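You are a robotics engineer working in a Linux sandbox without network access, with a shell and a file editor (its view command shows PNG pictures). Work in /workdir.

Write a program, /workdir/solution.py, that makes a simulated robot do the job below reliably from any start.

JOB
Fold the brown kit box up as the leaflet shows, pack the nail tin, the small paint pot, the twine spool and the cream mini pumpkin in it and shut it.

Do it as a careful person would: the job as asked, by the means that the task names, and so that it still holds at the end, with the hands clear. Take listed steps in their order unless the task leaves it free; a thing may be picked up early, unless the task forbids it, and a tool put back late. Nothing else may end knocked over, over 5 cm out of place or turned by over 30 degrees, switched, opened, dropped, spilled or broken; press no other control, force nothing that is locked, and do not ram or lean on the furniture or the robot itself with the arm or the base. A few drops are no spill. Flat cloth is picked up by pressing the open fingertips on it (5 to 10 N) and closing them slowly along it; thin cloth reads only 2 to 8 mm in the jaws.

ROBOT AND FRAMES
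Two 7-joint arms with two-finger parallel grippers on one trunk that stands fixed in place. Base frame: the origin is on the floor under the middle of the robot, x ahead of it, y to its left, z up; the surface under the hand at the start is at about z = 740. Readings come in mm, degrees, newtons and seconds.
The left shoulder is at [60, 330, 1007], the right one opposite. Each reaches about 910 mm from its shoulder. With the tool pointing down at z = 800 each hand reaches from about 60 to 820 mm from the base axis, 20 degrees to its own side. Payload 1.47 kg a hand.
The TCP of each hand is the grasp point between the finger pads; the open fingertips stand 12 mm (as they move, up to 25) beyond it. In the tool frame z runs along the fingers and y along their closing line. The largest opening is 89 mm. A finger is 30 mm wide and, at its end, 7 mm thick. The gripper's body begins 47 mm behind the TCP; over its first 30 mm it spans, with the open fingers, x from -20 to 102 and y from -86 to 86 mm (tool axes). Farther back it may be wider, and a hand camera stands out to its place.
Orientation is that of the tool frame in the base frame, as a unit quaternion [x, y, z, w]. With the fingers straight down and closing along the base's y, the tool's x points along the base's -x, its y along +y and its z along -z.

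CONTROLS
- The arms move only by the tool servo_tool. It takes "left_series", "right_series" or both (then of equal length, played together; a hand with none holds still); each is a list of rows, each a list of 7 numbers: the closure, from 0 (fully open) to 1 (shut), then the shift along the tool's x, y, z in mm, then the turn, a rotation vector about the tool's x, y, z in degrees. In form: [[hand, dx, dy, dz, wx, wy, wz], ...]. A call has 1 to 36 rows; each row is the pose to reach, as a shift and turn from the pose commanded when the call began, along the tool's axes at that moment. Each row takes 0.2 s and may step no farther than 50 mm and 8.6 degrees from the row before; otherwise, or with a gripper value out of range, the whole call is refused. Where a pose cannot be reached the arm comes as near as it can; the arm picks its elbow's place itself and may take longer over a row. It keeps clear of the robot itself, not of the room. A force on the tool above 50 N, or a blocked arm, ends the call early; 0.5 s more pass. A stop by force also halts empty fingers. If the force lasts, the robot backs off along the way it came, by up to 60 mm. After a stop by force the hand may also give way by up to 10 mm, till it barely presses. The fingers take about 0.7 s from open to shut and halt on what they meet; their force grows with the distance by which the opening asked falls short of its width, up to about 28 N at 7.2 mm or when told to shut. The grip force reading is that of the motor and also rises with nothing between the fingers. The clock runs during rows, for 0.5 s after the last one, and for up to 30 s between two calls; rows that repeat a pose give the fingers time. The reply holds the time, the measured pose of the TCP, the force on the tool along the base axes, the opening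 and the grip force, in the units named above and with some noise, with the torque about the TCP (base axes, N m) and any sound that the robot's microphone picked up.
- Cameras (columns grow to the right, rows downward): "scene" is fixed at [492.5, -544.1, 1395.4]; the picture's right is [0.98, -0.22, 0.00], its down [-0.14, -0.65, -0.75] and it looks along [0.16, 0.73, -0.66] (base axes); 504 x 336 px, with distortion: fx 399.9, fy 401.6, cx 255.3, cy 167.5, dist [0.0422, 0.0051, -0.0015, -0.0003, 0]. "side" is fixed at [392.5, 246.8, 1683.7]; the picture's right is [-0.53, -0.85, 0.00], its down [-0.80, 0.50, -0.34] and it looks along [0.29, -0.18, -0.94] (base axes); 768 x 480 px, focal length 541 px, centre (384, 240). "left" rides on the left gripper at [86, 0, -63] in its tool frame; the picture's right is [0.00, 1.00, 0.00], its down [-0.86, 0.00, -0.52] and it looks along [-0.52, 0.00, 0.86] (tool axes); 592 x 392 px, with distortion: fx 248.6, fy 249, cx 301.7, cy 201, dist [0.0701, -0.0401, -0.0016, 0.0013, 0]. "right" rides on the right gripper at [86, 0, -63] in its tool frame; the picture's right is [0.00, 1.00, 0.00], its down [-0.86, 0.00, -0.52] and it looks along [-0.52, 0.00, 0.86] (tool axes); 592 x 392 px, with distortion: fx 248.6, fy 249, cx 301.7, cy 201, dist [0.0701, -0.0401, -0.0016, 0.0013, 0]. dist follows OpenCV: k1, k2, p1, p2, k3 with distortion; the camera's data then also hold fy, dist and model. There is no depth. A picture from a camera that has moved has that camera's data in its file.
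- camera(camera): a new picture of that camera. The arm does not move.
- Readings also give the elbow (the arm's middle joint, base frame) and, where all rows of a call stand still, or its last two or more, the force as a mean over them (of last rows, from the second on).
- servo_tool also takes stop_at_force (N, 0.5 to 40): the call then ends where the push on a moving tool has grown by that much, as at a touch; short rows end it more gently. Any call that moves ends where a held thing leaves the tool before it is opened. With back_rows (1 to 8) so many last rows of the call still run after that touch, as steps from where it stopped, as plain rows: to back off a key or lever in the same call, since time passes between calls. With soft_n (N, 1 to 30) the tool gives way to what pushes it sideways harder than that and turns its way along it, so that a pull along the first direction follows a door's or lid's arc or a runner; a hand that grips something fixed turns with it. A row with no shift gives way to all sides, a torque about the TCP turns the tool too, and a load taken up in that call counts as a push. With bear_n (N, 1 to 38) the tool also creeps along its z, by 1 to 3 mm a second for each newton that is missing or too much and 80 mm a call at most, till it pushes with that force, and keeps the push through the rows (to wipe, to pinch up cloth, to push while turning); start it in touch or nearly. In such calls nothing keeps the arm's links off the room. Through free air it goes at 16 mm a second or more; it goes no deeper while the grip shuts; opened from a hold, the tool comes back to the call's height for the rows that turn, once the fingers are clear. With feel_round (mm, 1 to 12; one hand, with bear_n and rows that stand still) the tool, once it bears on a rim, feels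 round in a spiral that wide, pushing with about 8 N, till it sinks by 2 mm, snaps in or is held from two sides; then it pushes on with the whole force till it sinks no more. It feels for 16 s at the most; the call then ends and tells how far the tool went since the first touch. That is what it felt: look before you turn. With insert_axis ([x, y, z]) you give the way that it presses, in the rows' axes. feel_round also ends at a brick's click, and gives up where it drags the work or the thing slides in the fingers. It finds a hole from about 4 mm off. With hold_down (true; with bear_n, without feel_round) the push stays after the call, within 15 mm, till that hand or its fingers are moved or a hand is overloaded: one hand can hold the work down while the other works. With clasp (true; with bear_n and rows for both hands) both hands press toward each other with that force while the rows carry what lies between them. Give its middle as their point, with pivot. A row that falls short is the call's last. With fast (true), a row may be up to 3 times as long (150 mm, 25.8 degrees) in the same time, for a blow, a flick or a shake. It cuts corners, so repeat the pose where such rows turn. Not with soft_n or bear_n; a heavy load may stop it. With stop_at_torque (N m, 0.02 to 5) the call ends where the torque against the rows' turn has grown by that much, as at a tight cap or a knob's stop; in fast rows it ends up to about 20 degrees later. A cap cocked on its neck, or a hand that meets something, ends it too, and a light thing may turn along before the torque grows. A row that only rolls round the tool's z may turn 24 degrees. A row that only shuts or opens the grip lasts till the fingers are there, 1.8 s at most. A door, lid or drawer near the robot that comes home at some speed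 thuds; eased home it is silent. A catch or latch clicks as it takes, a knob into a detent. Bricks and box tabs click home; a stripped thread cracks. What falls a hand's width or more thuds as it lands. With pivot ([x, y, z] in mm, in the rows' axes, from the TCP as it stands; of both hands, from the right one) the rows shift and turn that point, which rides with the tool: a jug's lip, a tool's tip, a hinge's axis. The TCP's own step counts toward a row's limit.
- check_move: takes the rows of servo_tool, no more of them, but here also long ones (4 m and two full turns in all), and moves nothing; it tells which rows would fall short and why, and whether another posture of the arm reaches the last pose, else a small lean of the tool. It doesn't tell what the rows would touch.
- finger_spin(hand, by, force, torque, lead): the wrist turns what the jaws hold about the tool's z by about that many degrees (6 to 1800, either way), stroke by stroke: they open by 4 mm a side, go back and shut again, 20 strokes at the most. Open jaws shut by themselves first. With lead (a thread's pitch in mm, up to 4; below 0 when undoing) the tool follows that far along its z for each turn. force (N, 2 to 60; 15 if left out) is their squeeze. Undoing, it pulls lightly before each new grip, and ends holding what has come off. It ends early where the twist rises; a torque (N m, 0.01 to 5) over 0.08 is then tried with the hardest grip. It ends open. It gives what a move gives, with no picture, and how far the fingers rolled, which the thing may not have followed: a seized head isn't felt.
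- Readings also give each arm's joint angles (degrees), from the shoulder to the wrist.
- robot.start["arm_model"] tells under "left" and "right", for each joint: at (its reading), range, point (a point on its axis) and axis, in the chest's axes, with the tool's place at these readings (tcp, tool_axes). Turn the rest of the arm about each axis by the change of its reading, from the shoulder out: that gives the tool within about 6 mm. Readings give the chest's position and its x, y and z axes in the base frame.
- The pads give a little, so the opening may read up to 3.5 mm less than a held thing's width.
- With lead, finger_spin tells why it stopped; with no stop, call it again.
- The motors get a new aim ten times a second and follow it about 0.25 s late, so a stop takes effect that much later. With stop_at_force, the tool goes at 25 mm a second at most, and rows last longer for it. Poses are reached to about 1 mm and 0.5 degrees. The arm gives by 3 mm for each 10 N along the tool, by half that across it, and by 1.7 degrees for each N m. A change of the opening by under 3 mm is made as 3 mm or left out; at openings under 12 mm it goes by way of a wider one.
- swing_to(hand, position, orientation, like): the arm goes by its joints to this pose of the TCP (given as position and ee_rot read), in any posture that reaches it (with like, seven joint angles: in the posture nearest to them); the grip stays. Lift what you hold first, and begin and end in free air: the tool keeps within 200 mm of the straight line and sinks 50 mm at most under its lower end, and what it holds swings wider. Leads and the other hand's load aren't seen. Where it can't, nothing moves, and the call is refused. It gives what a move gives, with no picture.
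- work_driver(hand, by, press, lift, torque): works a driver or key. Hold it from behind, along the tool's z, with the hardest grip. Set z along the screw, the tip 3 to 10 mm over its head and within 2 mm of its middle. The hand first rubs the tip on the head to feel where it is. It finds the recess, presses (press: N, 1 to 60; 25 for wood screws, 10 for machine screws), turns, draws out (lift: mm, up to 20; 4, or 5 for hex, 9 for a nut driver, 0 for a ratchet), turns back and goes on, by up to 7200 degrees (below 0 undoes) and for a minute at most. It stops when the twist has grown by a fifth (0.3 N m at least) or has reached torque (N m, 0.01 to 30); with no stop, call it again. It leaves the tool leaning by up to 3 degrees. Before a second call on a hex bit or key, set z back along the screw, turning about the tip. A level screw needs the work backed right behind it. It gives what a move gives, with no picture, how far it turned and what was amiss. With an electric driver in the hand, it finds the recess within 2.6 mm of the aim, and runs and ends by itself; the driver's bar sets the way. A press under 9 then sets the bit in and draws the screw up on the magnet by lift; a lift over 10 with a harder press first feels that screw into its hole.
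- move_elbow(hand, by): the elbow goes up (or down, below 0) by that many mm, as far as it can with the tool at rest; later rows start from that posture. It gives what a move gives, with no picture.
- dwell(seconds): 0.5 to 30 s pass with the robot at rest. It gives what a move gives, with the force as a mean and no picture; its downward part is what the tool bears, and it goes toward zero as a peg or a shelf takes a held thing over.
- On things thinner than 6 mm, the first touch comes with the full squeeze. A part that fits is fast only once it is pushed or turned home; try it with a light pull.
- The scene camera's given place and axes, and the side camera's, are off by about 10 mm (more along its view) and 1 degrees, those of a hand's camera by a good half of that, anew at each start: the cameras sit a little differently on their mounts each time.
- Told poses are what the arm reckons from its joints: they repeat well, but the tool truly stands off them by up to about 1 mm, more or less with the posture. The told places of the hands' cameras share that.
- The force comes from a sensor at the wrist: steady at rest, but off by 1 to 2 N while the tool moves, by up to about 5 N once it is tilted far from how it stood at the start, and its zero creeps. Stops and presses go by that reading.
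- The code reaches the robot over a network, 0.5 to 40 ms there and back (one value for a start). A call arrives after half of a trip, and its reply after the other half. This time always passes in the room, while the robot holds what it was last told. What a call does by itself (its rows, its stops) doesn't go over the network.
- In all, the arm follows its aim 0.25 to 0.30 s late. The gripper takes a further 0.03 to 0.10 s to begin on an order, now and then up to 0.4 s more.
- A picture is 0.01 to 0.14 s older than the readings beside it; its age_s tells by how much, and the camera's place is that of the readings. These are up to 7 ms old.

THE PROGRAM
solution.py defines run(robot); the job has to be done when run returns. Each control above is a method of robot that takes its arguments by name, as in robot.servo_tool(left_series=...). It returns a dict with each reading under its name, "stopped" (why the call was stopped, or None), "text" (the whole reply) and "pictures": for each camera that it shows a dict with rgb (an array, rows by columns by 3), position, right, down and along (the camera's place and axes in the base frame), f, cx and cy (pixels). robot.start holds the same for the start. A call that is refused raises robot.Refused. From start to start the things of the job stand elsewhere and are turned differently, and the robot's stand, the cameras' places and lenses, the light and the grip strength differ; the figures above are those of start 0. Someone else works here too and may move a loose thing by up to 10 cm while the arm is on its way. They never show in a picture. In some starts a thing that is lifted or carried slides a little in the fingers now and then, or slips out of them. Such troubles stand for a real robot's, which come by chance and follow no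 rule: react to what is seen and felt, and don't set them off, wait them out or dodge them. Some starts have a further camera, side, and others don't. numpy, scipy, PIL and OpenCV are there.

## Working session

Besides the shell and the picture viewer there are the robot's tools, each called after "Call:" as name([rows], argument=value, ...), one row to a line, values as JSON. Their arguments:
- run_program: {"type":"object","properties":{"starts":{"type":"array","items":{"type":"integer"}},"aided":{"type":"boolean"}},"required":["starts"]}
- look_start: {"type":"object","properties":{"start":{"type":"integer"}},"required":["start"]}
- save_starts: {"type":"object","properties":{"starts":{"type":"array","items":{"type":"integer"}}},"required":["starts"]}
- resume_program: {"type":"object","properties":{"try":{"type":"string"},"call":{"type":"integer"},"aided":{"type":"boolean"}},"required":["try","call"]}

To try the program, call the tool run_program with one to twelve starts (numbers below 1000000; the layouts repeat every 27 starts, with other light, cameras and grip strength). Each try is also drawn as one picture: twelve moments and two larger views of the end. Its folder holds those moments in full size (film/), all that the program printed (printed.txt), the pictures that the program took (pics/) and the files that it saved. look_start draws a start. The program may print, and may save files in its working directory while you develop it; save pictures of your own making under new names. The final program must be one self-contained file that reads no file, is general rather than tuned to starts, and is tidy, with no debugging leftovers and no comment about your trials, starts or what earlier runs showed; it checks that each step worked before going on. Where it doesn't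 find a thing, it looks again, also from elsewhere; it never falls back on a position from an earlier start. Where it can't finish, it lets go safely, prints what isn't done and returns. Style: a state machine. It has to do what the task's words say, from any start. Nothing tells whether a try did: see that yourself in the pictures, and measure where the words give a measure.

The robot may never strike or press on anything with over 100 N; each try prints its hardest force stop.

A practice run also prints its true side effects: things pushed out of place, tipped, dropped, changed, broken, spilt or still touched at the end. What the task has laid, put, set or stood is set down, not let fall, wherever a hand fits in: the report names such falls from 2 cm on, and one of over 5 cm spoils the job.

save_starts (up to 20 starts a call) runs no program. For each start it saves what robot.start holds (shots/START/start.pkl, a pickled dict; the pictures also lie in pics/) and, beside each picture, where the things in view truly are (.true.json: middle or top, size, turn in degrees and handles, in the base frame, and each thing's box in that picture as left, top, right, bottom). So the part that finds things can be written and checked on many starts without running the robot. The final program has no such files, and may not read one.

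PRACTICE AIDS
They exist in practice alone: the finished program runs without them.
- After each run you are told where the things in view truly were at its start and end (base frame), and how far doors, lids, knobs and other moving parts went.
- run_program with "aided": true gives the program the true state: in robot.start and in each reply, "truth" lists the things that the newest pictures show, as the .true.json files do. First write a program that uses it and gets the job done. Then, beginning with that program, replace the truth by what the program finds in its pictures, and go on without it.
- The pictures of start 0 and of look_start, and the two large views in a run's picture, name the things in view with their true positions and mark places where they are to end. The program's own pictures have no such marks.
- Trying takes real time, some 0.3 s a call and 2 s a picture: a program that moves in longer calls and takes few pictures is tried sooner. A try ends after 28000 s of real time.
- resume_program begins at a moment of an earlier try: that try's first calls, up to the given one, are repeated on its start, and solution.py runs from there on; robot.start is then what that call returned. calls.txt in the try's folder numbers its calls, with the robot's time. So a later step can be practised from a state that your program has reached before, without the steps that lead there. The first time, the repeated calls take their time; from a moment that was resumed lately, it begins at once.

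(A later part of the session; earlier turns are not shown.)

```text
start 79: the program ran to its end; ended at 594 s after 364 calls; force stops 0; side effects: none; picture: runs/073_start79/film.png
truly, at the start (base frame, mm): brown kit box middle [545.0, 226.0, 741.0], turned -164.0 degrees; nail tin middle [775.0, 431.0, 753.0], turned -168.0 degrees; brown kit box inside top [545.0, 225.0, 743.0], turned -164.0 degrees; small paint pot middle [769.0, 177.0, 757.0], turned -26.0 degrees; twine spool middle [803.0, -49.0, 757.0], turned 100.0 degrees; cream mini pumpkin middle [783.0, 38.0, 758.0], turned 161.0 degrees; napkin holder middle [580.0, -455.0, 774.0], turned -90.0 degrees; brown kit box right front ear middle [409.0, 299.0, 741.0], turned to -0.0 degrees (shut 90.0, open 0.0); brown kit box inner wall middle [501.0, 380.0, 741.0], turned to 0.0 degrees (shut 90.0, open 0.0); brown kit box wall top middle [508.0, 354.0, 741.0], turned to -0.0 degrees (shut 90.0, open 0.0); brown kit box front wall middle [516.0, 328.0, 741.0], turned to -0.0 degrees (shut 90.0, open 0.0); brown kit box right side middle [439.0, 196.0, 741.0], turned to 0.0 degrees (shut 90.0, open 0.0); brown kit box left front ear middle [622.0, 360.0, 741.0], turned to -0.0 degrees (shut 90.0, open 0.0); brown kit box right back ear middle [468.0, 95.0, 741.0], turned to 0.0 degrees (shut 90.0, open 0.0); brown kit box left side middle [651.0, 257.0, 741.0], turned to 0.0 degrees (shut 90.0, open 0.0); brown kit box back wall middle [574.0, 125.0, 741.0], turned to -0.0 degrees (shut 90.0, open 0.0)
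truly, at the end (base frame, mm): brown kit box inside top [507.0, 66.0, 743.0], turned 179.0 degrees; brown kit box wall top middle [508.0, 146.0, 790.0], turned to 80.8 degrees (shut 90.0, open 0.0); brown kit box front wall middle [508.0, 150.0, 766.0], turned to 89.5 degrees (shut 90.0, open 0.0); brown kit box inner wall middle [508.0, 142.0, 767.0], turned to 98.2 degrees (shut 90.0, open 0.0); brown kit box lid flap middle [508.0, 139.0, 767.0], turned to 90.1 degrees (shut 90.0, open 0.0); brown kit box lid middle [507.0, 63.0, 788.0], turned to 90.3 degrees (shut 90.0, open 0.0); brown kit box back wall middle [507.0, -14.0, 766.0], turned to 90.7 degrees (shut 90.0, open 0.0); brown kit box left lid wing middle [590.0, 65.0, 770.0], turned to 87.7 degrees (shut 90.0, open 0.0); brown kit box left side middle [594.0, 67.0, 766.0], turned to 89.4 degrees (shut 90.0, open 0.0); brown kit box right lid wing middle [425.0, 67.0, 770.0], turned to 87.8 degrees (shut 90.0, open 0.0); brown kit box right side middle [421.0, 69.0, 766.0], turned to 89.9 degrees (shut 90.0, open 0.0); napkin holder middle [580.0, -455.0, 774.0], turned -90.0 degrees; kit box leaflet middle [968.0, 109.0, 873.0], turned -87.0 degrees
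truly, parts that move: brown kit box right front ear turns from 90 (shut) to 0 (open) degrees: -0 at the start, -4.1 to 146.2 on the way, 89.6 at the end; brown kit box inner wall turns from 90 (shut) to 0 (open) degrees: 0 at the start, 0 to 111.1 on the way, 98.2 at the end; brown kit box wall top turns from 90 (shut) to 0 (open) degrees: -0 at the start, -0 to 83.2 on the way, 80.8 at the end; brown kit box front wall turns from 90 (shut) to 0 (open) degrees: -0 at the start, -0 to 90.3 on the way, 89.5 at the end; brown kit box right side turns from 90 (shut) to 0 (open) degrees: 0 at the start, 0 to 136.5 on the way, 89.9 at the end; brown kit box left front ear turns from 90 (shut) to 0 (open) degrees: -0 at the start, -2.1 to 146.3 on the way, 89.6 at the end; brown kit box right back ear turns from 90 (shut) to 0 (open) degrees: 0 at the start, -4.1 to 168.2 on the way, 96 at the end; brown kit box left side turns from 90 (shut) to 0 (open) degrees: 0 at the start, 0 to 136 on the way, 89.4 at the end

start 80: the program ran to its end; ended at 458 s after 285 calls; force stops 1, the hardest at 58 N; side effects: none; picture: runs/073_start80/film.png
truly, at the start (base frame, mm): brown kit box middle [536.0, 78.0, 741.0], turned 159.0 degrees; nail tin middle [750.0, 350.0, 753.0], turned -143.0 degrees; brown kit box inside top [535.0, 76.0, 743.0], turned 159.0 degrees; small paint pot middle [775.0, 268.0, 757.0], turned 60.0 degrees; twine spool middle [825.0, 107.0, 757.0], turned 172.0 degrees; cream mini pumpkin middle [798.0, 10.0, 758.0], turned 7.0 degrees; brown kit box lid middle [460.0, -114.0, 741.0], turned to -0.0 degrees (shut 90.0, open 0.0); brown kit box back wall middle [497.0, -21.0, 741.0], turned to -0.0 degrees (shut 90.0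, open 0.0); brown kit box right lid wing middle [366.0, -80.0, 741.0], turned to 0.0 degrees (shut 90.0, open 0.0); brown kit box right back ear middle [394.0, 20.0, 741.0], turned to 0.0 degrees (shut 90.0, open 0.0); brown kit box left lid wing middle [552.0, -154.0, 741.0], turned to 0.0 degrees (shut 90.0, open 0.0); brown kit box lid flap middle [425.0, -204.0, 741.0], turned to 0.0 degrees (shut 90.0, open 0.0); brown kit box right front ear middle [472.0, 218.0, 741.0], turned to -0.0 degrees (shut 90.0, open 0.0); brown kit box left back ear middle [600.0, -61.0, 741.0], turned to 0.0 degrees (shut 90.0, open 0.0); brown kit box inner wall middle [594.0, 227.0, 741.0], turned to -0.0 degrees (shut 90.0, open 0.0); brown kit box right side middle [433.0, 118.0, 741.0], turned to -0.0 degrees (shut 90.0, open 0.0)
truly, at the end (base frame, mm): brown kit box middle [508.0, 65.0, 741.0], turned 180.0 degrees; nail tin middle [750.0, 350.0, 753.0], turned -143.0 degrees; brown kit box inside top [508.0, 63.0, 743.0], turned 180.0 degrees; small paint pot middle [775.0, 268.0, 757.0], turned 60.0 degrees; twine spool middle [825.0, 107.0, 757.0], turned 172.0 degrees; cream mini pumpkin middle [798.0, 10.0, 758.0], turned 7.0 degrees; brown kit box wall top middle [508.0, 144.0, 790.0], turned to 77.8 degrees (shut 90.0, open 0.0); brown kit box left front ear middle [566.0, 143.0, 766.0], turned to 89.6 degrees (shut 90.0, open 0.0); brown kit box inner wall middle [508.0, 140.0, 767.0], turned to 101.1 degrees (shut 90.0, open 0.0); brown kit box front wall middle [508.0, 147.0, 766.0], turned to 89.5 degrees (shut 90.0, open 0.0); brown kit box lid flap middle [505.0, -220.0, 776.0], turned to 77.7 degrees (shut 90.0, open 0.0); brown kit box left side middle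 [595.0, 64.0, 766.0], turned to 88.8 degrees (shut 90.0, open 0.0); brown kit box right side middle [421.0, 66.0, 766.0], turned to 88.8 degrees (shut 90.0, open 0.0); napkin holder middle [580.0, -456.0, 774.0], turned -90.0 degrees; brown kit box left back ear middle [567.0, -10.0, 766.0], turned to 96.8 degrees (shut 90.0, open 0.0); brown kit box lid middle [506.0, -141.0, 752.0], turned to -2.6 degrees (shut 90.0, open 0.0)
truly, parts that move: brown kit box lid turns from 90 (shut) to 0 (open) degrees: -0 at the start, -2.9 to 14.3 on the way, -2.6 at the end; brown kit box back wall turns from 90 (shut) to 0 (open) degrees: -0 at the start, -0.5 to 33.1 on the way, 5.6 at the end; brown kit box right lid wing turns from 90 (shut) to 0 (open) degrees: 0 at the start, -0.6 to 126.9 on the way, 71.7 at the end; brown kit box right back ear turns from 90 (shut) to 0 (open) degrees: 0 at the start, -2.9 to 168.2 on the way, 96.1 at the end; brown kit box left lid wing turns from 90 (shut) to 0 (open) degrees: 0 at the start, 0 to 126.2 on the way, 71.4 at the end; brown kit box lid flap turns from 90 (shut) to 0 (open) degrees: 0 at the start, 0 to 139.7 on the way, 77.7 at the end; brown kit box right front ear turns from 90 (shut) to 0 (open) degrees: -0 at the start, -2.9 to 146.7 on the way, 89.6 at the end; brown kit box left back ear turns from 90 (shut) to 0 (open) degrees: 0 at the start, -1.5 to 170.1 on the way, 96.8 at the end

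start 81: the program ran to its end; ended at 595 s after 352 calls; force stops 0; side effects: none; picture: runs/073_start81/film.png
truly, at the start (base frame, mm): brown kit box middle [584.0, 162.0, 741.0], turned 154.0 degrees; nail tin middle [778.0, 329.0, 753.0], turned -77.0 degrees; brown kit box inside top [584.0, 160.0, 743.0], turned 154.0 degrees; small paint pot middle [748.0, 50.0, 757.0], turned 87.0 degrees; twine spool middle [813.0, 159.0, 757.0], turned 169.0 degrees; cream mini pumpkin middle [835.0, -13.0, 758.0], turned -25.0 degrees; brown kit box lid flap middle [452.0, -110.0, 741.0], turned to 0.0 degrees (shut 90.0, open 0.0); brown kit box lid middle [494.0, -24.0, 741.0], turned to -0.0 degrees (shut 90.0, open 0.0); brown kit box right lid wing middle [402.0, 18.0, 741.0], turned to 0.0 degrees (shut 90.0, open 0.0); brown kit box left lid wing middle [583.0, -70.0, 741.0], turned to 0.0 degrees (shut 90.0, open 0.0); brown kit box back wall middle [538.0, 67.0, 741.0], turned to -0.0 degrees (shut 90.0, open 0.0); brown kit box right side middle [485.0, 210.0, 741.0], turned to 0.0 degrees (shut 90.0, open 0.0); brown kit box right back ear middle [439.0, 116.0, 741.0], turned to 0.0 degrees (shut 90.0, open 0.0); brown kit box left back ear middle [638.0, 19.0, 741.0], turned to 0.0 degrees (shut 90.0, open 0.0); brown kit box right front ear middle [532.0, 307.0, 741.0], turned to -0.0 degrees (shut 90.0, open 0.0); brown kit box front wall middle [631.0, 257.0, 741.0], turned to -0.0 degrees (shut 90.0, open 0.0)
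truly, at the end (base frame, mm): brown kit box inside top [508.0, 66.0, 743.0], turned 180.0 degrees; brown kit box wall top middle [509.0, 146.0, 790.0], turned to 79.8 degrees (shut 90.0, open 0.0); brown kit box front wall middle [509.0, 149.0, 766.0], turned to 89.5 degrees (shut 90.0, open 0.0); brown kit box inner wall middle [509.0, 142.0, 767.0], turned to 99.2 degrees (shut 90.0, open 0.0); brown kit box lid flap middle [509.0, 139.0, 768.0], turned to 90.2 degrees (shut 90.0, open 0.0); brown kit box lid middle [508.0, 63.0, 788.0], turned to 90.1 degrees (shut 90.0, open 0.0); brown kit box back wall middle [508.0, -14.0, 766.0], turned to 90.7 degrees (shut 90.0, open 0.0); brown kit box left lid wing middle [591.0, 65.0, 770.0], turned to 87.7 degrees (shut 90.0, open 0.0); brown kit box left side middle [595.0, 67.0, 766.0], turned to 89.3 degrees (shut 90.0, open 0.0); brown kit box right lid wing middle [426.0, 66.0, 770.0], turned to 87.8 degrees (shut 90.0, open 0.0); brown kit box right side middle [422.0, 68.0, 766.0], turned to 89.8 degrees (shut 90.0, open 0.0); napkin holder middle [630.0, -505.0, 774.0], turned -90.0 degrees; stake side middle [635.0, 600.0, 769.0], turned -90.0 degrees
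truly, parts that move: brown kit box lid flap turns from 90 (shut) to 0 (open) degrees: 0 at the start, 0 to 139.6 on the way, 90.2 at the end; brown kit box lid turns from 90 (shut) to 0 (open) degrees: -0 at the start, -1.4 to 90.1 on the way, 90.1 at the end; brown kit box right lid wing turns from 90 (shut) to 0 (open) degrees: 0 at the start, -0.1 to 126.6 on the way, 87.8 at the end; brown kit box left lid wing turns from 90 (shut) to 0 (open) degrees: 0 at the start, 0 to 126.7 on the way, 87.7 at the end; brown kit box back wall turns from 90 (shut) to 0 (open) degrees: -0 at the start, -0.6 to 90.8 on the way, 90.7 at the end; brown kit box right side turns from 90 (shut) to 0 (open) degrees: 0 at the start, 0 to 135.5 on the way, 89.8 at the end; brown kit box right back ear turns from 90 (shut) to 0 (open) degrees: 0 at the start, -2.2 to 169.7 on the way, 96.3 at the end; brown kit box left back ear turns from 90 (shut) to 0 (open) degrees: 0 at the start, -1.2 to 169.9 on the way, 97.6 at the end

start 82: the program ran to its end; ended at 593 s after 358 calls; force stops 0; side effects: none; picture: runs/073_start82/film.png
truly, at the start (base frame, mm): brown kit box middle [566.0, 70.0, 741.0], turned -10.0 degrees; nail tin middle [787.0, 191.0, 753.0], turned 19.0 degrees; brown kit box inside top [566.0, 72.0, 743.0], turned -10.0 degrees; small paint pot middle [813.0, 27.0, 757.0], turned -53.0 degrees; twine spool middle [768.0, -116.0, 757.0], turned 27.0 degrees; cream mini pumpkin middle [606.0, -188.0, 758.0], turned 150.0 degrees; brown kit box inner wall middle [537.0, -87.0, 741.0], turned to 0.0 degrees (shut 90.0, open 0.0); brown kit box wall top middle [542.0, -61.0, 741.0], turned to -0.0 degrees (shut 90.0, open 0.0);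 brown kit box left lid wing middle [504.0, 294.0, 741.0], turned to 0.0 degrees (shut 90.0, open 0.0); brown kit box left back ear middle [476.0, 193.0, 741.0], turned to 0.0 degrees (shut 90.0, open 0.0); brown kit box front wall middle [547.0, -34.0, 741.0], turned to -0.0 degrees (shut 90.0, open 0.0); brown kit box right front ear middle [655.0, -55.0, 741.0], turned to -0.0 degrees (shut 90.0, open 0.0); brown kit box lid middle [603.0, 273.0, 741.0], turned to 0.0 degrees (shut 90.0, open 0.0); brown kit box back wall middle [585.0, 174.0, 741.0], turned to -0.0 degrees (shut 90.0, open 0.0); brown kit box left front ear middle [438.0, -16.0, 741.0], turned to -0.0 degrees (shut 90.0, open 0.0); brown kit box left side middle [457.0, 90.0, 741.0], turned to 0.0 degrees (shut 90.0, open 0.0)
truly, at the end (base frame, mm): brown kit box inside top [510.0, -59.0, 743.0], turned 1.0 degrees; brown kit box wall top middle [511.0, -139.0, 790.0], turned to 78.7 degrees (shut 90.0, open 0.0); brown kit box front wall middle [511.0, -142.0, 766.0], turned to 89.5 degrees (shut 90.0, open 0.0); brown kit box lid flap middle [511.0, -132.0, 768.0], turned to 90.4 degrees (shut 90.0, open 0.0); brown kit box inner wall middle [511.0, -135.0, 767.0], turned to 100.2 degrees (shut 90.0, open 0.0); brown kit box lid middle [510.0, -56.0, 789.0], turned to 90.0 degrees (shut 90.0, open 0.0); brown kit box back wall middle [509.0, 21.0, 766.0], turned to 90.7 degrees (shut 90.0, open 0.0); brown kit box right lid wing middle [593.0, -58.0, 770.0], turned to 87.7 degrees (shut 90.0, open 0.0); brown kit box right side middle [597.0, -59.0, 766.0], turned to 89.2 degrees (shut 90.0, open 0.0); brown kit box left lid wing middle [427.0, -61.0, 770.0], turned to 87.7 degrees (shut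 90.0, open 0.0); brown kit box left side middle [423.0, -62.0, 766.0], turned to 89.5 degrees (shut 90.0, open 0.0); stake side middle [585.0, 450.0, 769.0], turned -90.0 degrees; wheel rack middle [585.0, 480.0, 748.0], turned -90.0 degrees; large wheel middle [527.0, 510.0, 775.0], turned 180.0 degrees; small wheel middle [637.0, 510.0, 769.0], turned 0.0 degrees; kit box leaflet middle [959.0, -79.0, 873.0], turned -90.0 degrees
truly, parts that move: brown kit box inner wall turns from 90 (shut) to 0 (open) degrees: 0 at the start, 0 to 111.3 on the way, 100.2 at the end; brown kit box wall top turns from 90 (shut) to 0 (open) degrees: -0 at the start, -0 to 80.9 on the way, 78.7 at the end; brown kit box left lid wing turns from 90 (shut) to 0 (open) degrees: 0 at the start, -0.6 to 125.9 on the way, 87.7 at the end; brown kit box left back ear turns from 90 (shut) to 0 (open) degrees: 0 at the start, -3.3 to 166.7 on the way, 95.9 at the end; brown kit box front wall turns from 90 (shut) to 0 (open) degrees: -0 at the start, -0 to 90.5 on the way, 89.5 at the end; brown kit box right front ear turns from 90 (shut) to 0 (open) degrees: -0 at the start, -0.4 to 145.8 on the way, 89.6 at the end; brown kit box lid turns from 90 (shut) to 0 (open) degrees: 0 at the start, -1.9 to 90 on the way, 90 at the end; brown kit box back wall turns from 90 (shut) to 0 (open) degrees: -0 at the start, -0.4 to 90.8 on the way, 90.7 at the end

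start 83: the program ran to its end; ended at 597 s after 349 calls; force stops 0; side effects: none; picture: runs/073_start83/film.png
truly, at the start (base frame, mm): brown kit box middle [596.0, 140.0, 741.0], turned 169.0 degrees; nail tin middle [722.0, 450.0, 753.0], turned 172.0 degrees; brown kit box inside top [595.0, 138.0, 743.0], turned 169.0 degrees; small paint pot middle [796.0, 221.0, 757.0], turned 12.0 degrees; twine spool middle [817.0, 28.0, 757.0], turned 148.0 degrees; cream mini pumpkin middle [782.0, -93.0, 758.0], turned 87.0 degrees; brown kit box right lid wing middle [457.0, -46.0, 741.0], turned to 0.0 degrees (shut 90.0, open 0.0); brown kit box lid middle [556.0, -63.0, 741.0], turned to 0.0 degrees (shut 90.0, open 0.0); brown kit box lid flap middle [538.0, -157.0, 741.0], turned to 0.0 degrees (shut 90.0, open 0.0); brown kit box right front ear middle [508.0, 266.0, 741.0], turned to -0.0 degrees (shut 90.0, open 0.0); brown kit box right back ear middle [467.0, 58.0, 741.0], turned to 0.0 degrees (shut 90.0, open 0.0); brown kit box back wall middle [575.0, 36.0, 741.0], turned to -0.0 degrees (shut 90.0, open 0.0); brown kit box right side middle [487.0, 161.0, 741.0], turned to 0.0 degrees (shut 90.0, open 0.0); brown kit box left lid wing middle [654.0, -85.0, 741.0], turned to 0.0 degrees (shut 90.0, open 0.0); brown kit box wall top middle [621.0, 270.0, 741.0], turned to -0.0 degrees (shut 90.0, open 0.0); brown kit box inner wall middle [626.0, 297.0, 741.0], turned to 0.0 degrees (shut 90.0, open 0.0)
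truly, at the end (base frame, mm): brown kit box inside top [506.0, 64.0, 743.0], turned 179.0 degrees; brown kit box wall top middle [508.0, 144.0, 790.0], turned to 83.8 degrees (shut 90.0, open 0.0); brown kit box front wall middle [508.0, 147.0, 766.0], turned to 89.4 degrees (shut 90.0, open 0.0); brown kit box lid flap middle [508.0, 137.0, 768.0], turned to 90.3 degrees (shut 90.0, open 0.0); brown kit box inner wall middle [508.0, 140.0, 767.0], turned to 95.3 degrees (shut 90.0, open 0.0); brown kit box lid middle [506.0, 61.0, 788.0], turned to 90.1 degrees (shut 90.0, open 0.0); brown kit box back wall middle [505.0, -16.0, 766.0], turned to 90.7 degrees (shut 90.0, open 0.0); brown kit box left lid wing middle [589.0, 63.0, 770.0], turned to 87.7 degrees (shut 90.0, open 0.0); brown kit box left side middle [593.0, 64.0, 766.0], turned to 89.3 degrees (shut 90.0, open 0.0); brown kit box right lid wing middle [424.0, 65.0, 770.0], turned to 87.8 degrees (shut 90.0, open 0.0); brown kit box right side middle [420.0, 67.0, 766.0], turned to 89.9 degrees (shut 90.0, open 0.0); napkin holder middle [580.0, -455.0, 774.0], turned -90.0 degrees; kit box leaflet middle [971.0, 142.0, 873.0], turned -91.0 degrees
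truly, parts that move: brown kit box right lid wing turns from 90 (shut) to 0 (open) degrees: 0 at the start, -0.1 to 127.4 on the way, 87.8 at the end; brown kit box lid turns from 90 (shut) to 0 (open) degrees: 0 at the start, -2.2 to 90.1 on the way, 90.1 at the end; brown kit box lid flap turns from 90 (shut) to 0 (open) degrees: 0 at the start, 0 to 139.9 on the way, 90.3 at the end; brown kit box right front ear turns from 90 (shut) to 0 (open) degrees: -0 at the start, -4 to 146.4 on the way, 89.6 at the end; brown kit box right back ear turns from 90 (shut) to 0 (open) degrees: 0 at the start, -4 to 169.8 on the way, 96.8 at the end; brown kit box back wall turns from 90 (shut) to 0 (open) degrees: -0 at the start, -0.7 to 90.8 on the way, 90.7 at the end; brown kit box right side turns from 90 (shut) to 0 (open) degrees: 0 at the start, 0 to 136.4 on the way, 89.9 at the end; brown kit box left lid wing turns from 90 (shut) to 0 (open) degrees: 0 at the start, 0 to 126.2 on the way, 87.7 at the end

start 84: the program ran to its end; ended at 604 s after 377 calls; force stops 0; side effects: none; picture: runs/073_start84/film.png
truly, at the start (base frame, mm): brown kit box middle [609.0, -6.0, 741.0], turned -5.0 degrees; nail tin middle [789.0, 147.0, 753.0], turned -27.0 degrees; brown kit box inside top [609.0, -4.0, 743.0], turned -5.0 degrees; small paint pot middle [821.0, 68.0, 757.0], turned 71.0 degrees; twine spool middle [809.0, -97.0, 757.0], turned -164.0 degrees; cream mini pumpkin middle [758.0, -210.0, 758.0], turned 36.0 degrees; brown kit box left front ear middle [488.0, -102.0, 741.0], turned to -0.0 degrees (shut 90.0, open 0.0); brown kit box left back ear middle [509.0, 110.0, 741.0], turned to 0.0 degrees (shut 90.0, open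 0.0); brown kit box left side middle [498.0, 5.0, 741.0], turned to 0.0 degrees (shut 90.0, open 0.0); brown kit box left lid wing middle [529.0, 212.0, 741.0], turned to 0.0 degrees (shut 90.0, open 0.0); brown kit box wall top middle [596.0, -138.0, 741.0], turned to -0.0 degrees (shut 90.0, open 0.0); brown kit box inner wall middle [593.0, -165.0, 741.0], turned to 0.0 degrees (shut 90.0, open 0.0); brown kit box front wall middle [598.0, -111.0, 741.0], turned to -0.0 degrees (shut 90.0, open 0.0); brown kit box back wall middle [619.0, 100.0, 741.0], turned to -0.0 degrees (shut 90.0, open 0.0); brown kit box lid middle [628.0, 200.0, 741.0], turned to 0.0 degrees (shut 90.0, open 0.0)
truly, at the end (base frame, mm): brown kit box inside top [508.0, -70.0, 743.0], turned 1.0 degrees; brown kit box wall top middle [510.0, -150.0, 790.0], turned to 79.3 degrees (shut 90.0, open 0.0); brown kit box front wall middle [510.0, -153.0, 766.0], turned to 89.5 degrees (shut 90.0, open 0.0); brown kit box inner wall middle [509.0, -146.0, 767.0], turned to 99.7 degrees (shut 90.0, open 0.0); brown kit box lid flap middle [509.0, -143.0, 766.0], turned to 89.0 degrees (shut 90.0, open 0.0); brown kit box lid middle [508.0, -66.0, 788.0], turned to 91.3 degrees (shut 90.0, open 0.0); brown kit box back wall middle [507.0, 10.0, 766.0], turned to 90.1 degrees (shut 90.0, open 0.0); brown kit box right lid wing middle [591.0, -68.0, 769.0], turned to 87.7 degrees (shut 90.0, open 0.0); brown kit box right side middle [595.0, -70.0, 766.0], turned to 89.3 degrees (shut 90.0, open 0.0); brown kit box left lid wing middle [426.0, -70.0, 769.0], turned to 87.8 degrees (shut 90.0, open 0.0); brown kit box left side middle [422.0, -73.0, 766.0], turned to 89.7 degrees (shut 90.0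, open 0.0); stake side middle [585.0, 450.0, 769.0], turned -90.0 degrees; wheel rack middle [585.0, 480.0, 748.0], turned -90.0 degrees; large wheel middle [527.0, 510.0, 775.0], turned 180.0 degrees; small wheel middle [637.0, 510.0, 769.0], turned 0.0 degrees; wagon pumpkin middle [745.0, 480.0, 766.0], turned -90.0 degrees
truly, parts that move: brown kit box left front ear turns from 90 (shut) to 0 (open) degrees: -0 at the start, -1.9 to 146.3 on the way, 89.6 at the end; brown kit box left back ear turns from 90 (shut) to 0 (open) degrees: 0 at the start, -1.9 to 165.5 on the way, 90 at the end; brown kit box left side turns from 90 (shut) to 0 (open) degrees: 0 at the start, 0 to 135.3 on the way, 89.7 at the end; brown kit box left lid wing turns from 90 (shut) to 0 (open) degrees: 0 at the start, -0.4 to 126.8 on the way, 87.8 at the end; brown kit box wall top turns from 90 (shut) to 0 (open) degrees: -0 at the start, -0 to 81.3 on the way, 79.3 at the end; brown kit box inner wall turns from 90 (shut) to 0 (open) degrees: 0 at the start, 0 to 111.1 on the way, 99.7 at the end; brown kit box front wall turns from 90 (shut) to 0 (open) degrees: -0 at the start, -0 to 90.3 on the way, 89.5 at the end; brown kit box back wall turns from 90 (shut) to 0 (open) degrees: -0 at the start, -0.9 to 90.7 on the way, 90.1 at the end

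start 85: the program ran to its end; ended at 610 s after 351 calls; force stops 0; side effects: none; picture: runs/073_start85/film.png
truly, at the start (base frame, mm): brown kit box middle [588.0, 112.0, 741.0], turned 175.0 degrees; nail tin middle [755.0, 387.0, 753.0], turned -47.0 degrees; brown kit box inside top [588.0, 110.0, 743.0], turned 175.0 degrees; small paint pot middle [804.0, 223.0, 757.0], turned -28.0 degrees; twine spool middle [806.0, 101.0, 757.0], turned -81.0 degrees; cream mini pumpkin middle [781.0, -18.0, 758.0], turned 113.0 degrees; brown kit box right lid wing middle [471.0, -89.0, 741.0], turned to 0.0 degrees (shut 90.0, open 0.0); brown kit box right back ear middle [469.0, 16.0, 741.0], turned to 0.0 degrees (shut 90.0, open 0.0); brown kit box lid middle [571.0, -94.0, 741.0], turned to 0.0 degrees (shut 90.0, open 0.0); brown kit box back wall middle [579.0, 7.0, 741.0], turned to -0.0 degrees (shut 90.0, open 0.0); brown kit box lid flap middle [564.0, -189.0, 741.0], turned to 0.0 degrees (shut 90.0, open 0.0); brown kit box right side middle [478.0, 121.0, 741.0], turned to 0.0 degrees (shut 90.0, open 0.0); brown kit box left lid wing middle [671.0, -105.0, 741.0], turned to 0.0 degrees (shut 90.0, open 0.0); large wheel middle [527.0, 710.0, 775.0], turned 180.0 degrees; brown kit box left back ear middle [690.0, -2.0, 741.0], turned to 0.0 degrees (shut 90.0, open 0.0); stake side middle [585.0, 650.0, 769.0], turned -90.0 degrees
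truly, at the end (base frame, mm): brown kit box inside top [508.0, 66.0, 743.0], turned 179.0 degrees; brown kit box wall top middle [510.0, 146.0, 790.0], turned to 79.7 degrees (shut 90.0, open 0.0); brown kit box front wall middle [510.0, 150.0, 766.0], turned to 89.5 degrees (shut 90.0, open 0.0); brown kit box lid flap middle [510.0, 139.0, 768.0], turned to 90.5 degrees (shut 90.0, open 0.0); brown kit box inner wall middle [510.0, 143.0, 767.0], turned to 99.3 degrees (shut 90.0, open 0.0); brown kit box lid middle [508.0, 64.0, 789.0], turned to 89.9 degrees (shut 90.0, open 0.0); brown kit box back wall middle [507.0, -13.0, 766.0], turned to 90.7 degrees (shut 90.0, open 0.0); brown kit box left lid wing middle [591.0, 65.0, 770.0], turned to 87.7 degrees (shut 90.0, open 0.0); brown kit box left side middle [595.0, 66.0, 766.0], turned to 89.3 degrees (shut 90.0, open 0.0); brown kit box right lid wing middle [426.0, 68.0, 770.0], turned to 87.8 degrees (shut 90.0, open 0.0); brown kit box right side middle [422.0, 70.0, 766.0], turned to 89.6 degrees (shut 90.0, open 0.0); napkin holder middle [580.0, -455.0, 774.0], turned -90.0 degrees; kit box leaflet middle [965.0, 97.0, 873.0], turned -91.0 degrees
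truly, parts that move: brown kit box right lid wing turns from 90 (shut) to 0 (open) degrees: 0 at the start, -0.7 to 126.2 on the way, 87.8 at the end; brown kit box right back ear turns from 90 (shut) to 0 (open) degrees: 0 at the start, -2 to 170.1 on the way, 96.8 at the end; brown kit box lid turns from 90 (shut) to 0 (open) degrees: 0 at the start, -2.7 to 89.9 on the way, 89.9 at the end; brown kit box back wall turns from 90 (shut) to 0 (open) degrees: -0 at the start, -0.4 to 90.8 on the way, 90.7 at the end; brown kit box lid flap turns from 90 (shut) to 0 (open) degrees: 0 at the start, 0 to 139.8 on the way, 90.5 at the end; brown kit box right side turns from 90 (shut) to 0 (open) degrees: 0 at the start, 0 to 135.4 on the way, 89.6 at the end; brown kit box left lid wing turns from 90 (shut) to 0 (open) degrees: 0 at the start, 0 to 126.7 on the way, 87.7 at the end; brown kit box left back ear turns from 90 (shut) to 0 (open) degrees: 0 at the start, -2.2 to 170.4 on the way, 97.3 at the end

start 86: the program ran to its end; ended at 603 s after 367 calls; force stops 0; side effects: none; picture: runs/073_start86/film.png
truly, at the start (base frame, mm): brown kit box middle [613.0, 75.0, 741.0], turned 162.0 degrees; nail tin middle [801.0, 246.0, 753.0], turned 151.0 degrees; brown kit box inside top [613.0, 73.0, 743.0], turned 162.0 degrees; small paint pot middle [773.0, -63.0, 757.0], turned 14.0 degrees; twine spool middle [743.0, -185.0, 757.0], turned 129.0 degrees; cream mini pumpkin middle [855.0, -82.0, 758.0], turned -141.0 degrees; brown kit box right front ear middle [542.0, 211.0, 741.0], turned to -0.0 degrees (shut 90.0, open 0.0); brown kit box right lid wing middle [452.0, -93.0, 741.0], turned to 0.0 degrees (shut 90.0, open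 0.0); brown kit box right side middle [508.0, 109.0, 741.0], turned to 0.0 degrees (shut 90.0, open 0.0); brown kit box right back ear middle [475.0, 9.0, 741.0], turned to 0.0 degrees (shut 90.0, open 0.0); brown kit box lid flap middle [518.0, -212.0, 741.0], turned to 0.0 degrees (shut 90.0, open 0.0); brown kit box lid middle [548.0, -121.0, 741.0], turned to 0.0 degrees (shut 90.0, open 0.0); brown kit box front wall middle [646.0, 175.0, 741.0], turned to -0.0 degrees (shut 90.0, open 0.0); brown kit box wall top middle [655.0, 201.0, 741.0], turned to -0.0 degrees (shut 90.0, open 0.0); brown kit box back wall middle [580.0, -26.0, 741.0], turned to -0.0 degrees (shut 90.0, open 0.0); brown kit box inner wall middle [663.0, 227.0, 741.0], turned to 0.0 degrees (shut 90.0, open 0.0)
truly, at the end (base frame, mm): brown kit box inside top [511.0, 73.0, 743.0], turned 180.0 degrees; brown kit box wall top middle [511.0, 153.0, 790.0], turned to 79.3 degrees (shut 90.0, open 0.0); brown kit box front wall middle [511.0, 157.0, 766.0], turned to 89.5 degrees (shut 90.0, open 0.0); brown kit box inner wall middle [511.0, 150.0, 767.0], turned to 99.7 degrees (shut 90.0, open 0.0); brown kit box lid flap middle [511.0, 146.0, 767.0], turned to 89.9 degrees (shut 90.0, open 0.0); brown kit box lid middle [511.0, 70.0, 788.0], turned to 90.4 degrees (shut 90.0, open 0.0); brown kit box back wall middle [510.0, -6.0, 766.0], turned to 90.6 degrees (shut 90.0, open 0.0); brown kit box left lid wing middle [593.0, 73.0, 770.0], turned to 87.7 degrees (shut 90.0, open 0.0); brown kit box left side middle [598.0, 74.0, 766.0], turned to 89.3 degrees (shut 90.0, open 0.0); brown kit box right lid wing middle [428.0, 74.0, 770.0], turned to 87.8 degrees (shut 90.0, open 0.0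); brown kit box right side middle [424.0, 76.0, 766.0], turned to 89.7 degrees (shut 90.0, open 0.0); stake side middle [635.0, 500.0, 769.0], turned -90.0 degrees; wheel rack middle [635.0, 530.0, 748.0], turned -90.0 degrees; large wheel middle [577.0, 560.0, 775.0], turned 180.0 degrees; small wheel middle [687.0, 560.0, 769.0], turned 0.0 degrees
truly, parts that move: brown kit box right front ear turns from 90 (shut) to 0 (open) degrees: -0 at the start, -1 to 146.2 on the way, 89.6 at the end; brown kit box right lid wing turns from 90 (shut) to 0 (open) degrees: 0 at the start, 0 to 127.3 on the way, 87.8 at the end; brown kit box right side turns from 90 (shut) to 0 (open) degrees: 0 at the start, 0 to 134.7 on the way, 89.7 at the end; brown kit box right back ear turns from 90 (shut) to 0 (open) degrees: 0 at the start, -1 to 163.3 on the way, 92.8 at the end; brown kit box lid flap turns from 90 (shut) to 0 (open) degrees: 0 at the start, 0 to 139.6 on the way, 89.9 at the end; brown kit box lid turns from 90 (shut) to 0 (open) degrees: 0 at the start, -1.3 to 90.4 on the way, 90.4 at the end; brown kit box front wall turns from 90 (shut) to 0 (open) degrees: -0 at the start, -0 to 90.2 on the way, 89.5 at the end; brown kit box wall top turns from 90 (shut) to 0 (open) degrees: -0 at the start, -0 to 81.4 on the way, 79.3 at the end

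start 87: the program ran to its end; ended at 609 s after 375 calls; force stops 0; side effects: none; picture: runs/073_start87/film.png
truly, at the start (base frame, mm): brown kit box middle [575.0, 188.0, 741.0], turned 164.0 degrees; nail tin middle [814.0, 194.0, 753.0], turned -35.0 degrees; brown kit box inside top [575.0, 187.0, 743.0], turned 164.0 degrees; small paint pot middle [691.0, -50.0, 757.0], turned 160.0 degrees; twine spool middle [781.0, 76.0, 757.0], turned -11.0 degrees; cream mini pumpkin middle [810.0, -169.0, 758.0], turned 17.0 degrees; brown kit box front wall middle [604.0, 290.0, 741.0], turned to -0.0 degrees (shut 90.0, open 0.0); brown kit box wall top middle [612.0, 317.0, 741.0], turned to -0.0 degrees (shut 90.0, open 0.0); brown kit box inner wall middle [619.0, 342.0, 741.0], turned to 0.0 degrees (shut 90.0, open 0.0); brown kit box right front ear middle [498.0, 322.0, 741.0], turned to -0.0 degrees (shut 90.0, open 0.0); brown kit box right side middle [469.0, 219.0, 741.0], turned to 0.0 degrees (shut 90.0, open 0.0); brown kit box left front ear middle [711.0, 262.0, 741.0], turned to -0.0 degrees (shut 90.0, open 0.0); brown kit box left side middle [682.0, 158.0, 741.0], turned to 0.0 degrees (shut 90.0, open 0.0); brown kit box back wall middle [546.0, 87.0, 741.0], turned to -0.0 degrees (shut 90.0, open 0.0); brown kit box right back ear middle [440.0, 117.0, 741.0], turned to 0.0 degrees (shut 90.0, open 0.0); brown kit box left back ear middle [653.0, 57.0, 741.0], turned to 0.0 degrees (shut 90.0, open 0.0)
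truly, at the end (base frame, mm): brown kit box inside top [510.0, 68.0, 743.0], turned 179.0 degrees; brown kit box wall top middle [511.0, 148.0, 790.0], turned to 80.8 degrees (shut 90.0, open 0.0); brown kit box front wall middle [511.0, 151.0, 766.0], turned to 89.5 degrees (shut 90.0, open 0.0); brown kit box inner wall middle [511.0, 144.0, 767.0], turned to 98.3 degrees (shut 90.0, open 0.0); brown kit box lid flap middle [511.0, 141.0, 768.0], turned to 89.9 degrees (shut 90.0, open 0.0); brown kit box lid middle [509.0, 65.0, 788.0], turned to 90.4 degrees (shut 90.0, open 0.0); brown kit box back wall middle [508.0, -12.0, 766.0], turned to 90.4 degrees (shut 90.0, open 0.0); brown kit box left lid wing middle [592.0, 66.0, 770.0], turned to 87.7 degrees (shut 90.0, open 0.0); brown kit box left side middle [596.0, 67.0, 766.0], turned to 89.3 degrees (shut 90.0, open 0.0); brown kit box right side middle [423.0, 71.0, 766.0], turned to 89.5 degrees (shut 90.0, open 0.0); stake side middle [585.0, 550.0, 769.0], turned -90.0 degrees; wheel rack middle [585.0, 580.0, 748.0], turned -90.0 degrees; large wheel middle [527.0, 610.0, 775.0], turned 180.0 degrees
truly, parts that move: brown kit box front wall turns from 90 (shut) to 0 (open) degrees: -0 at the start, -0 to 90.3 on the way, 89.5 at the end; brown kit box wall top turns from 90 (shut) to 0 (open) degrees: -0 at the start, -0 to 83.6 on the way, 80.8 at the end; brown kit box inner wall turns from 90 (shut) to 0 (open) degrees: 0 at the start, 0 to 111.1 on the way, 98.3 at the end; brown kit box right front ear turns from 90 (shut) to 0 (open) degrees: -0 at the start, -2.2 to 146.6 on the way, 89.6 at the end; brown kit box right side turns from 90 (shut) to 0 (open) degrees: 0 at the start, 0 to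 135.5 on the way, 89.5 at the end; brown kit box left front ear turns from 90 (shut) to 0 (open) degrees: -0 at the start, -1.2 to 145.7 on the way, 89.6 at the end; brown kit box left side turns from 90 (shut) to 0 (open) degrees: 0 at the start, 0 to 135.2 on the way, 89.3 at the end; brown kit box back wall turns from 90 (shut) to 0 (open) degrees: -0 at the start, -0.4 to 90.7 on the way, 90.4 at the end
```

```bash
cd /workdir; for d in runs/073_*; do echo "== $d $(grep -c Trouble $d/log.txt) $(tail -1 $d/log.txt)"; grep "Trouble\|^!!" $d/log.txt | cut -c1-170; done; tail -22 runs/073_start80/log.txt | cut -c1-220
```

```text
== runs/073_start76 0 The box is folded, packed and shut.
!! 289 inner_wall:1119 heard: click, click
== runs/073_start77 0 The box is folded, packed and shut.
!! 301 inner_wall:1119 heard: click, click
== runs/073_start78 0 The box is folded, packed and shut.
!! 280 inner_wall:1119 heard: click, click
== runs/073_start79 0 The box is folded, packed and shut.
!! 292 inner_wall:1119 heard: click, click
== runs/073_start80 3 Not done: folding the lid's flap, packing, shutting the box. Not in the box: nail tin, small paint pot, twine spool, cream mini pumpkin.
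!! 294 inner_wall:1119 heard: click, click
Trouble in flap: the flap stands at only 50 degrees
!! 427 fold_lid_part:1231 stopped in row 8 (right hand): the held thing left the tool; the commanded pose is now the measured one
Trouble in flap: the fingers missed the flap
!! 450 fold_lid_part:1231 stopped in row 7 (right hand): the force on the tool passed its limit at 58 N (the readings are from after the stop); the commanded pose is now 
Trouble in flap: stopped in row 7 (right hand): the force on the tool passed its limit at 58 N (the readings are from after the stop); the commanded pose is now the measu
== runs/073_start81 0 The box is folded, packed and shut.
!! 281 inner_wall:1119 heard: click, click
== runs/073_start82 0 The box is folded, packed and shut.
!! 283 inner_wall:1119 heard: click, click
== runs/073_start83 0 The box is folded, packed and shut.
!! 278 inner_wall:1119 heard: click, click
== runs/073_start84 1 The box is folded, packed and shut.
!! 281 inner_wall:1119 heard: click, click
Trouble in pick: the nail tin is no longer where it was
== runs/073_start85 0 The box is folded, packed and shut.
!! 291 inner_wall:1119 heard: click, click
== runs/073_start86 0 The box is folded, packed and shut.
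!! 296 inner_wall:1119 heard: click, click
== runs/073_start87 1 The box is folded, packed and shut.
!! 282 inner_wall:1119 heard: click, click
Trouble in pick: the nail tin is no longer where it was
!! 583 tuck_wings:1579 stopped in row 17 (left hand): the held thing left the tool; the commanded pose is now the measured one
70s #50 look5 [485.   66.2] -2.6 met[78 55 26 61] sN=79 | d[-0.1 -0.8] -0.4 t0 feN=-1 beN=-1 
108s #73 look6 [440.4  69.6] 0.2 met[69 39 33 62] sN=79 sF=75 | d[-0.4 -0.5] -0.2 t0 sF=75 feN=-1 feF=-1 beF=-1 
162s #103 look7 [440.1  69.3] 0.8 met[69 43 38 61] sN=79 sF=75 | d[-0.1  0.3] 0.2 t0 sF=74 feN=84 feF=83 beF=-1 
214s #134 look8 [439.4  69.8] 0.6 met[72 35 42 61] sN=80 sF=75 | d[-0.4 -0.2] 0.4 t0 sF=75 feN=84 feF=83 beF=83 
238s #150 look9 [440.4  69.9] 0.5 met[70 50 48 62] sN=79 sF=75 front=47 | d[-0.4 -0.2] 0.5 t0 sF=74 feN=84 feF=83 beF=83 front=45 top=1 inner=1 
258s #162 look10 [442.1  69.6] 0.6 met[54 64 76 44] sN=97 sF=92 front=46 | d[-1.  -0.5] 0.4 t0 sN=92 sF=92 feN=88 feF=88 beN=73 beF=74 top=1 inner=1 
!! 294 inner_wall:1119 heard: click, click
305s #189 look11 [442.6  69. ] 0.1 met[69 57 24 63]  | d[-1.6 -0. ] -0.1 t0 sF=89 feN=90 feF=90 beN=70 beF=73 front=89 top=83 inner=96 
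  searched [np.float64(0.23270440251572327), np.float64(0.5080645161290323), np.float64(0.14705882352941177), np.float64(0.39901477832512317)]
349s #210 look12 [442.9  68.6] -0.1 met[23 51 15 40] back=32 | d[-0.9 -0.4] 0.1 t0 sN=89 sF=89 feF=90 beN=96 beF=97 front=90 top=82 inner=98 back=33 
  searched [np.float64(0.391304347826087), np.float64(0.5258855585831063), np.float64(0.11264367816091954), np.float64(0.3163716814159292)]
353s #216 look13 [509.2  64.6] -0.0 met[39 53 11 32] back=35 lid=-4 | d[-0.2 -0.4] 0.0 t0 sN=89 sF=89 feF=90 beN=96 beF=97 front=90 top=82 inner=98 back=32 
395s #236 look14 [509.2  65.2] -0.0 met[36 60 25 34] back=36 wN=74 wF=68 | d[-0.2  0.2] 0.0 t0 sN=89 sF=89 feF=90 beN=96 beF=97 front=90 top=82 inner=98 back=33 
414s #249 look15 [509.5  64.8] -0.1 met[54 54 44 59] back=8 flap=50 | d[-0.5 -0.2] 0.1 t0 sF=89 feF=90 beF=97 front=90 top=80 inner=99 back=10 lid=-1 wN=72 wF=71 flap=80 
Trouble in flap: the flap stands at only 50 degrees
418s #255 look16 [509.4  64.7] -0.1 met[56 39 44 59] back=8 flap=50 | d[-0.4 -0.3] 0.1 t0 sF=89 beF=97 front=90 top=80 inner=99 back=10 lid=-1 wN=72 wF=71 flap=80 
!! 427 fold_lid_part:1231 stopped in row 8 (right hand): the held thing left the tool; the commanded pose is now the measured one
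Trouble in flap: the fingers missed the flap
441s #274 look17 [508.9  64.6] -0.5 met[52 43 40 59] back=3 flap=73 | d[-0.9 -0.4] 0.5 t0 sF=89 beF=97 front=90 top=79 inner=100 back=5 lid=-3 wN=72 wF=71 flap=78 
!! 450 fold_lid_part:1231 stopped in row 7 (right hand): the force on the tool passed its limit at 58 N (the readings are from after the stop); the commanded pose is now the measured one
Trouble in flap: stopped in row 7 (right hand): the force on the tool passed its limit at 58 N (the readings are from after the stop); the commanded pose is now the measured one
Not done: folding the lid's flap, packing, shutting the box. Not in the box: nail tin, small paint pot, twine spool, cream mini pumpkin.
```

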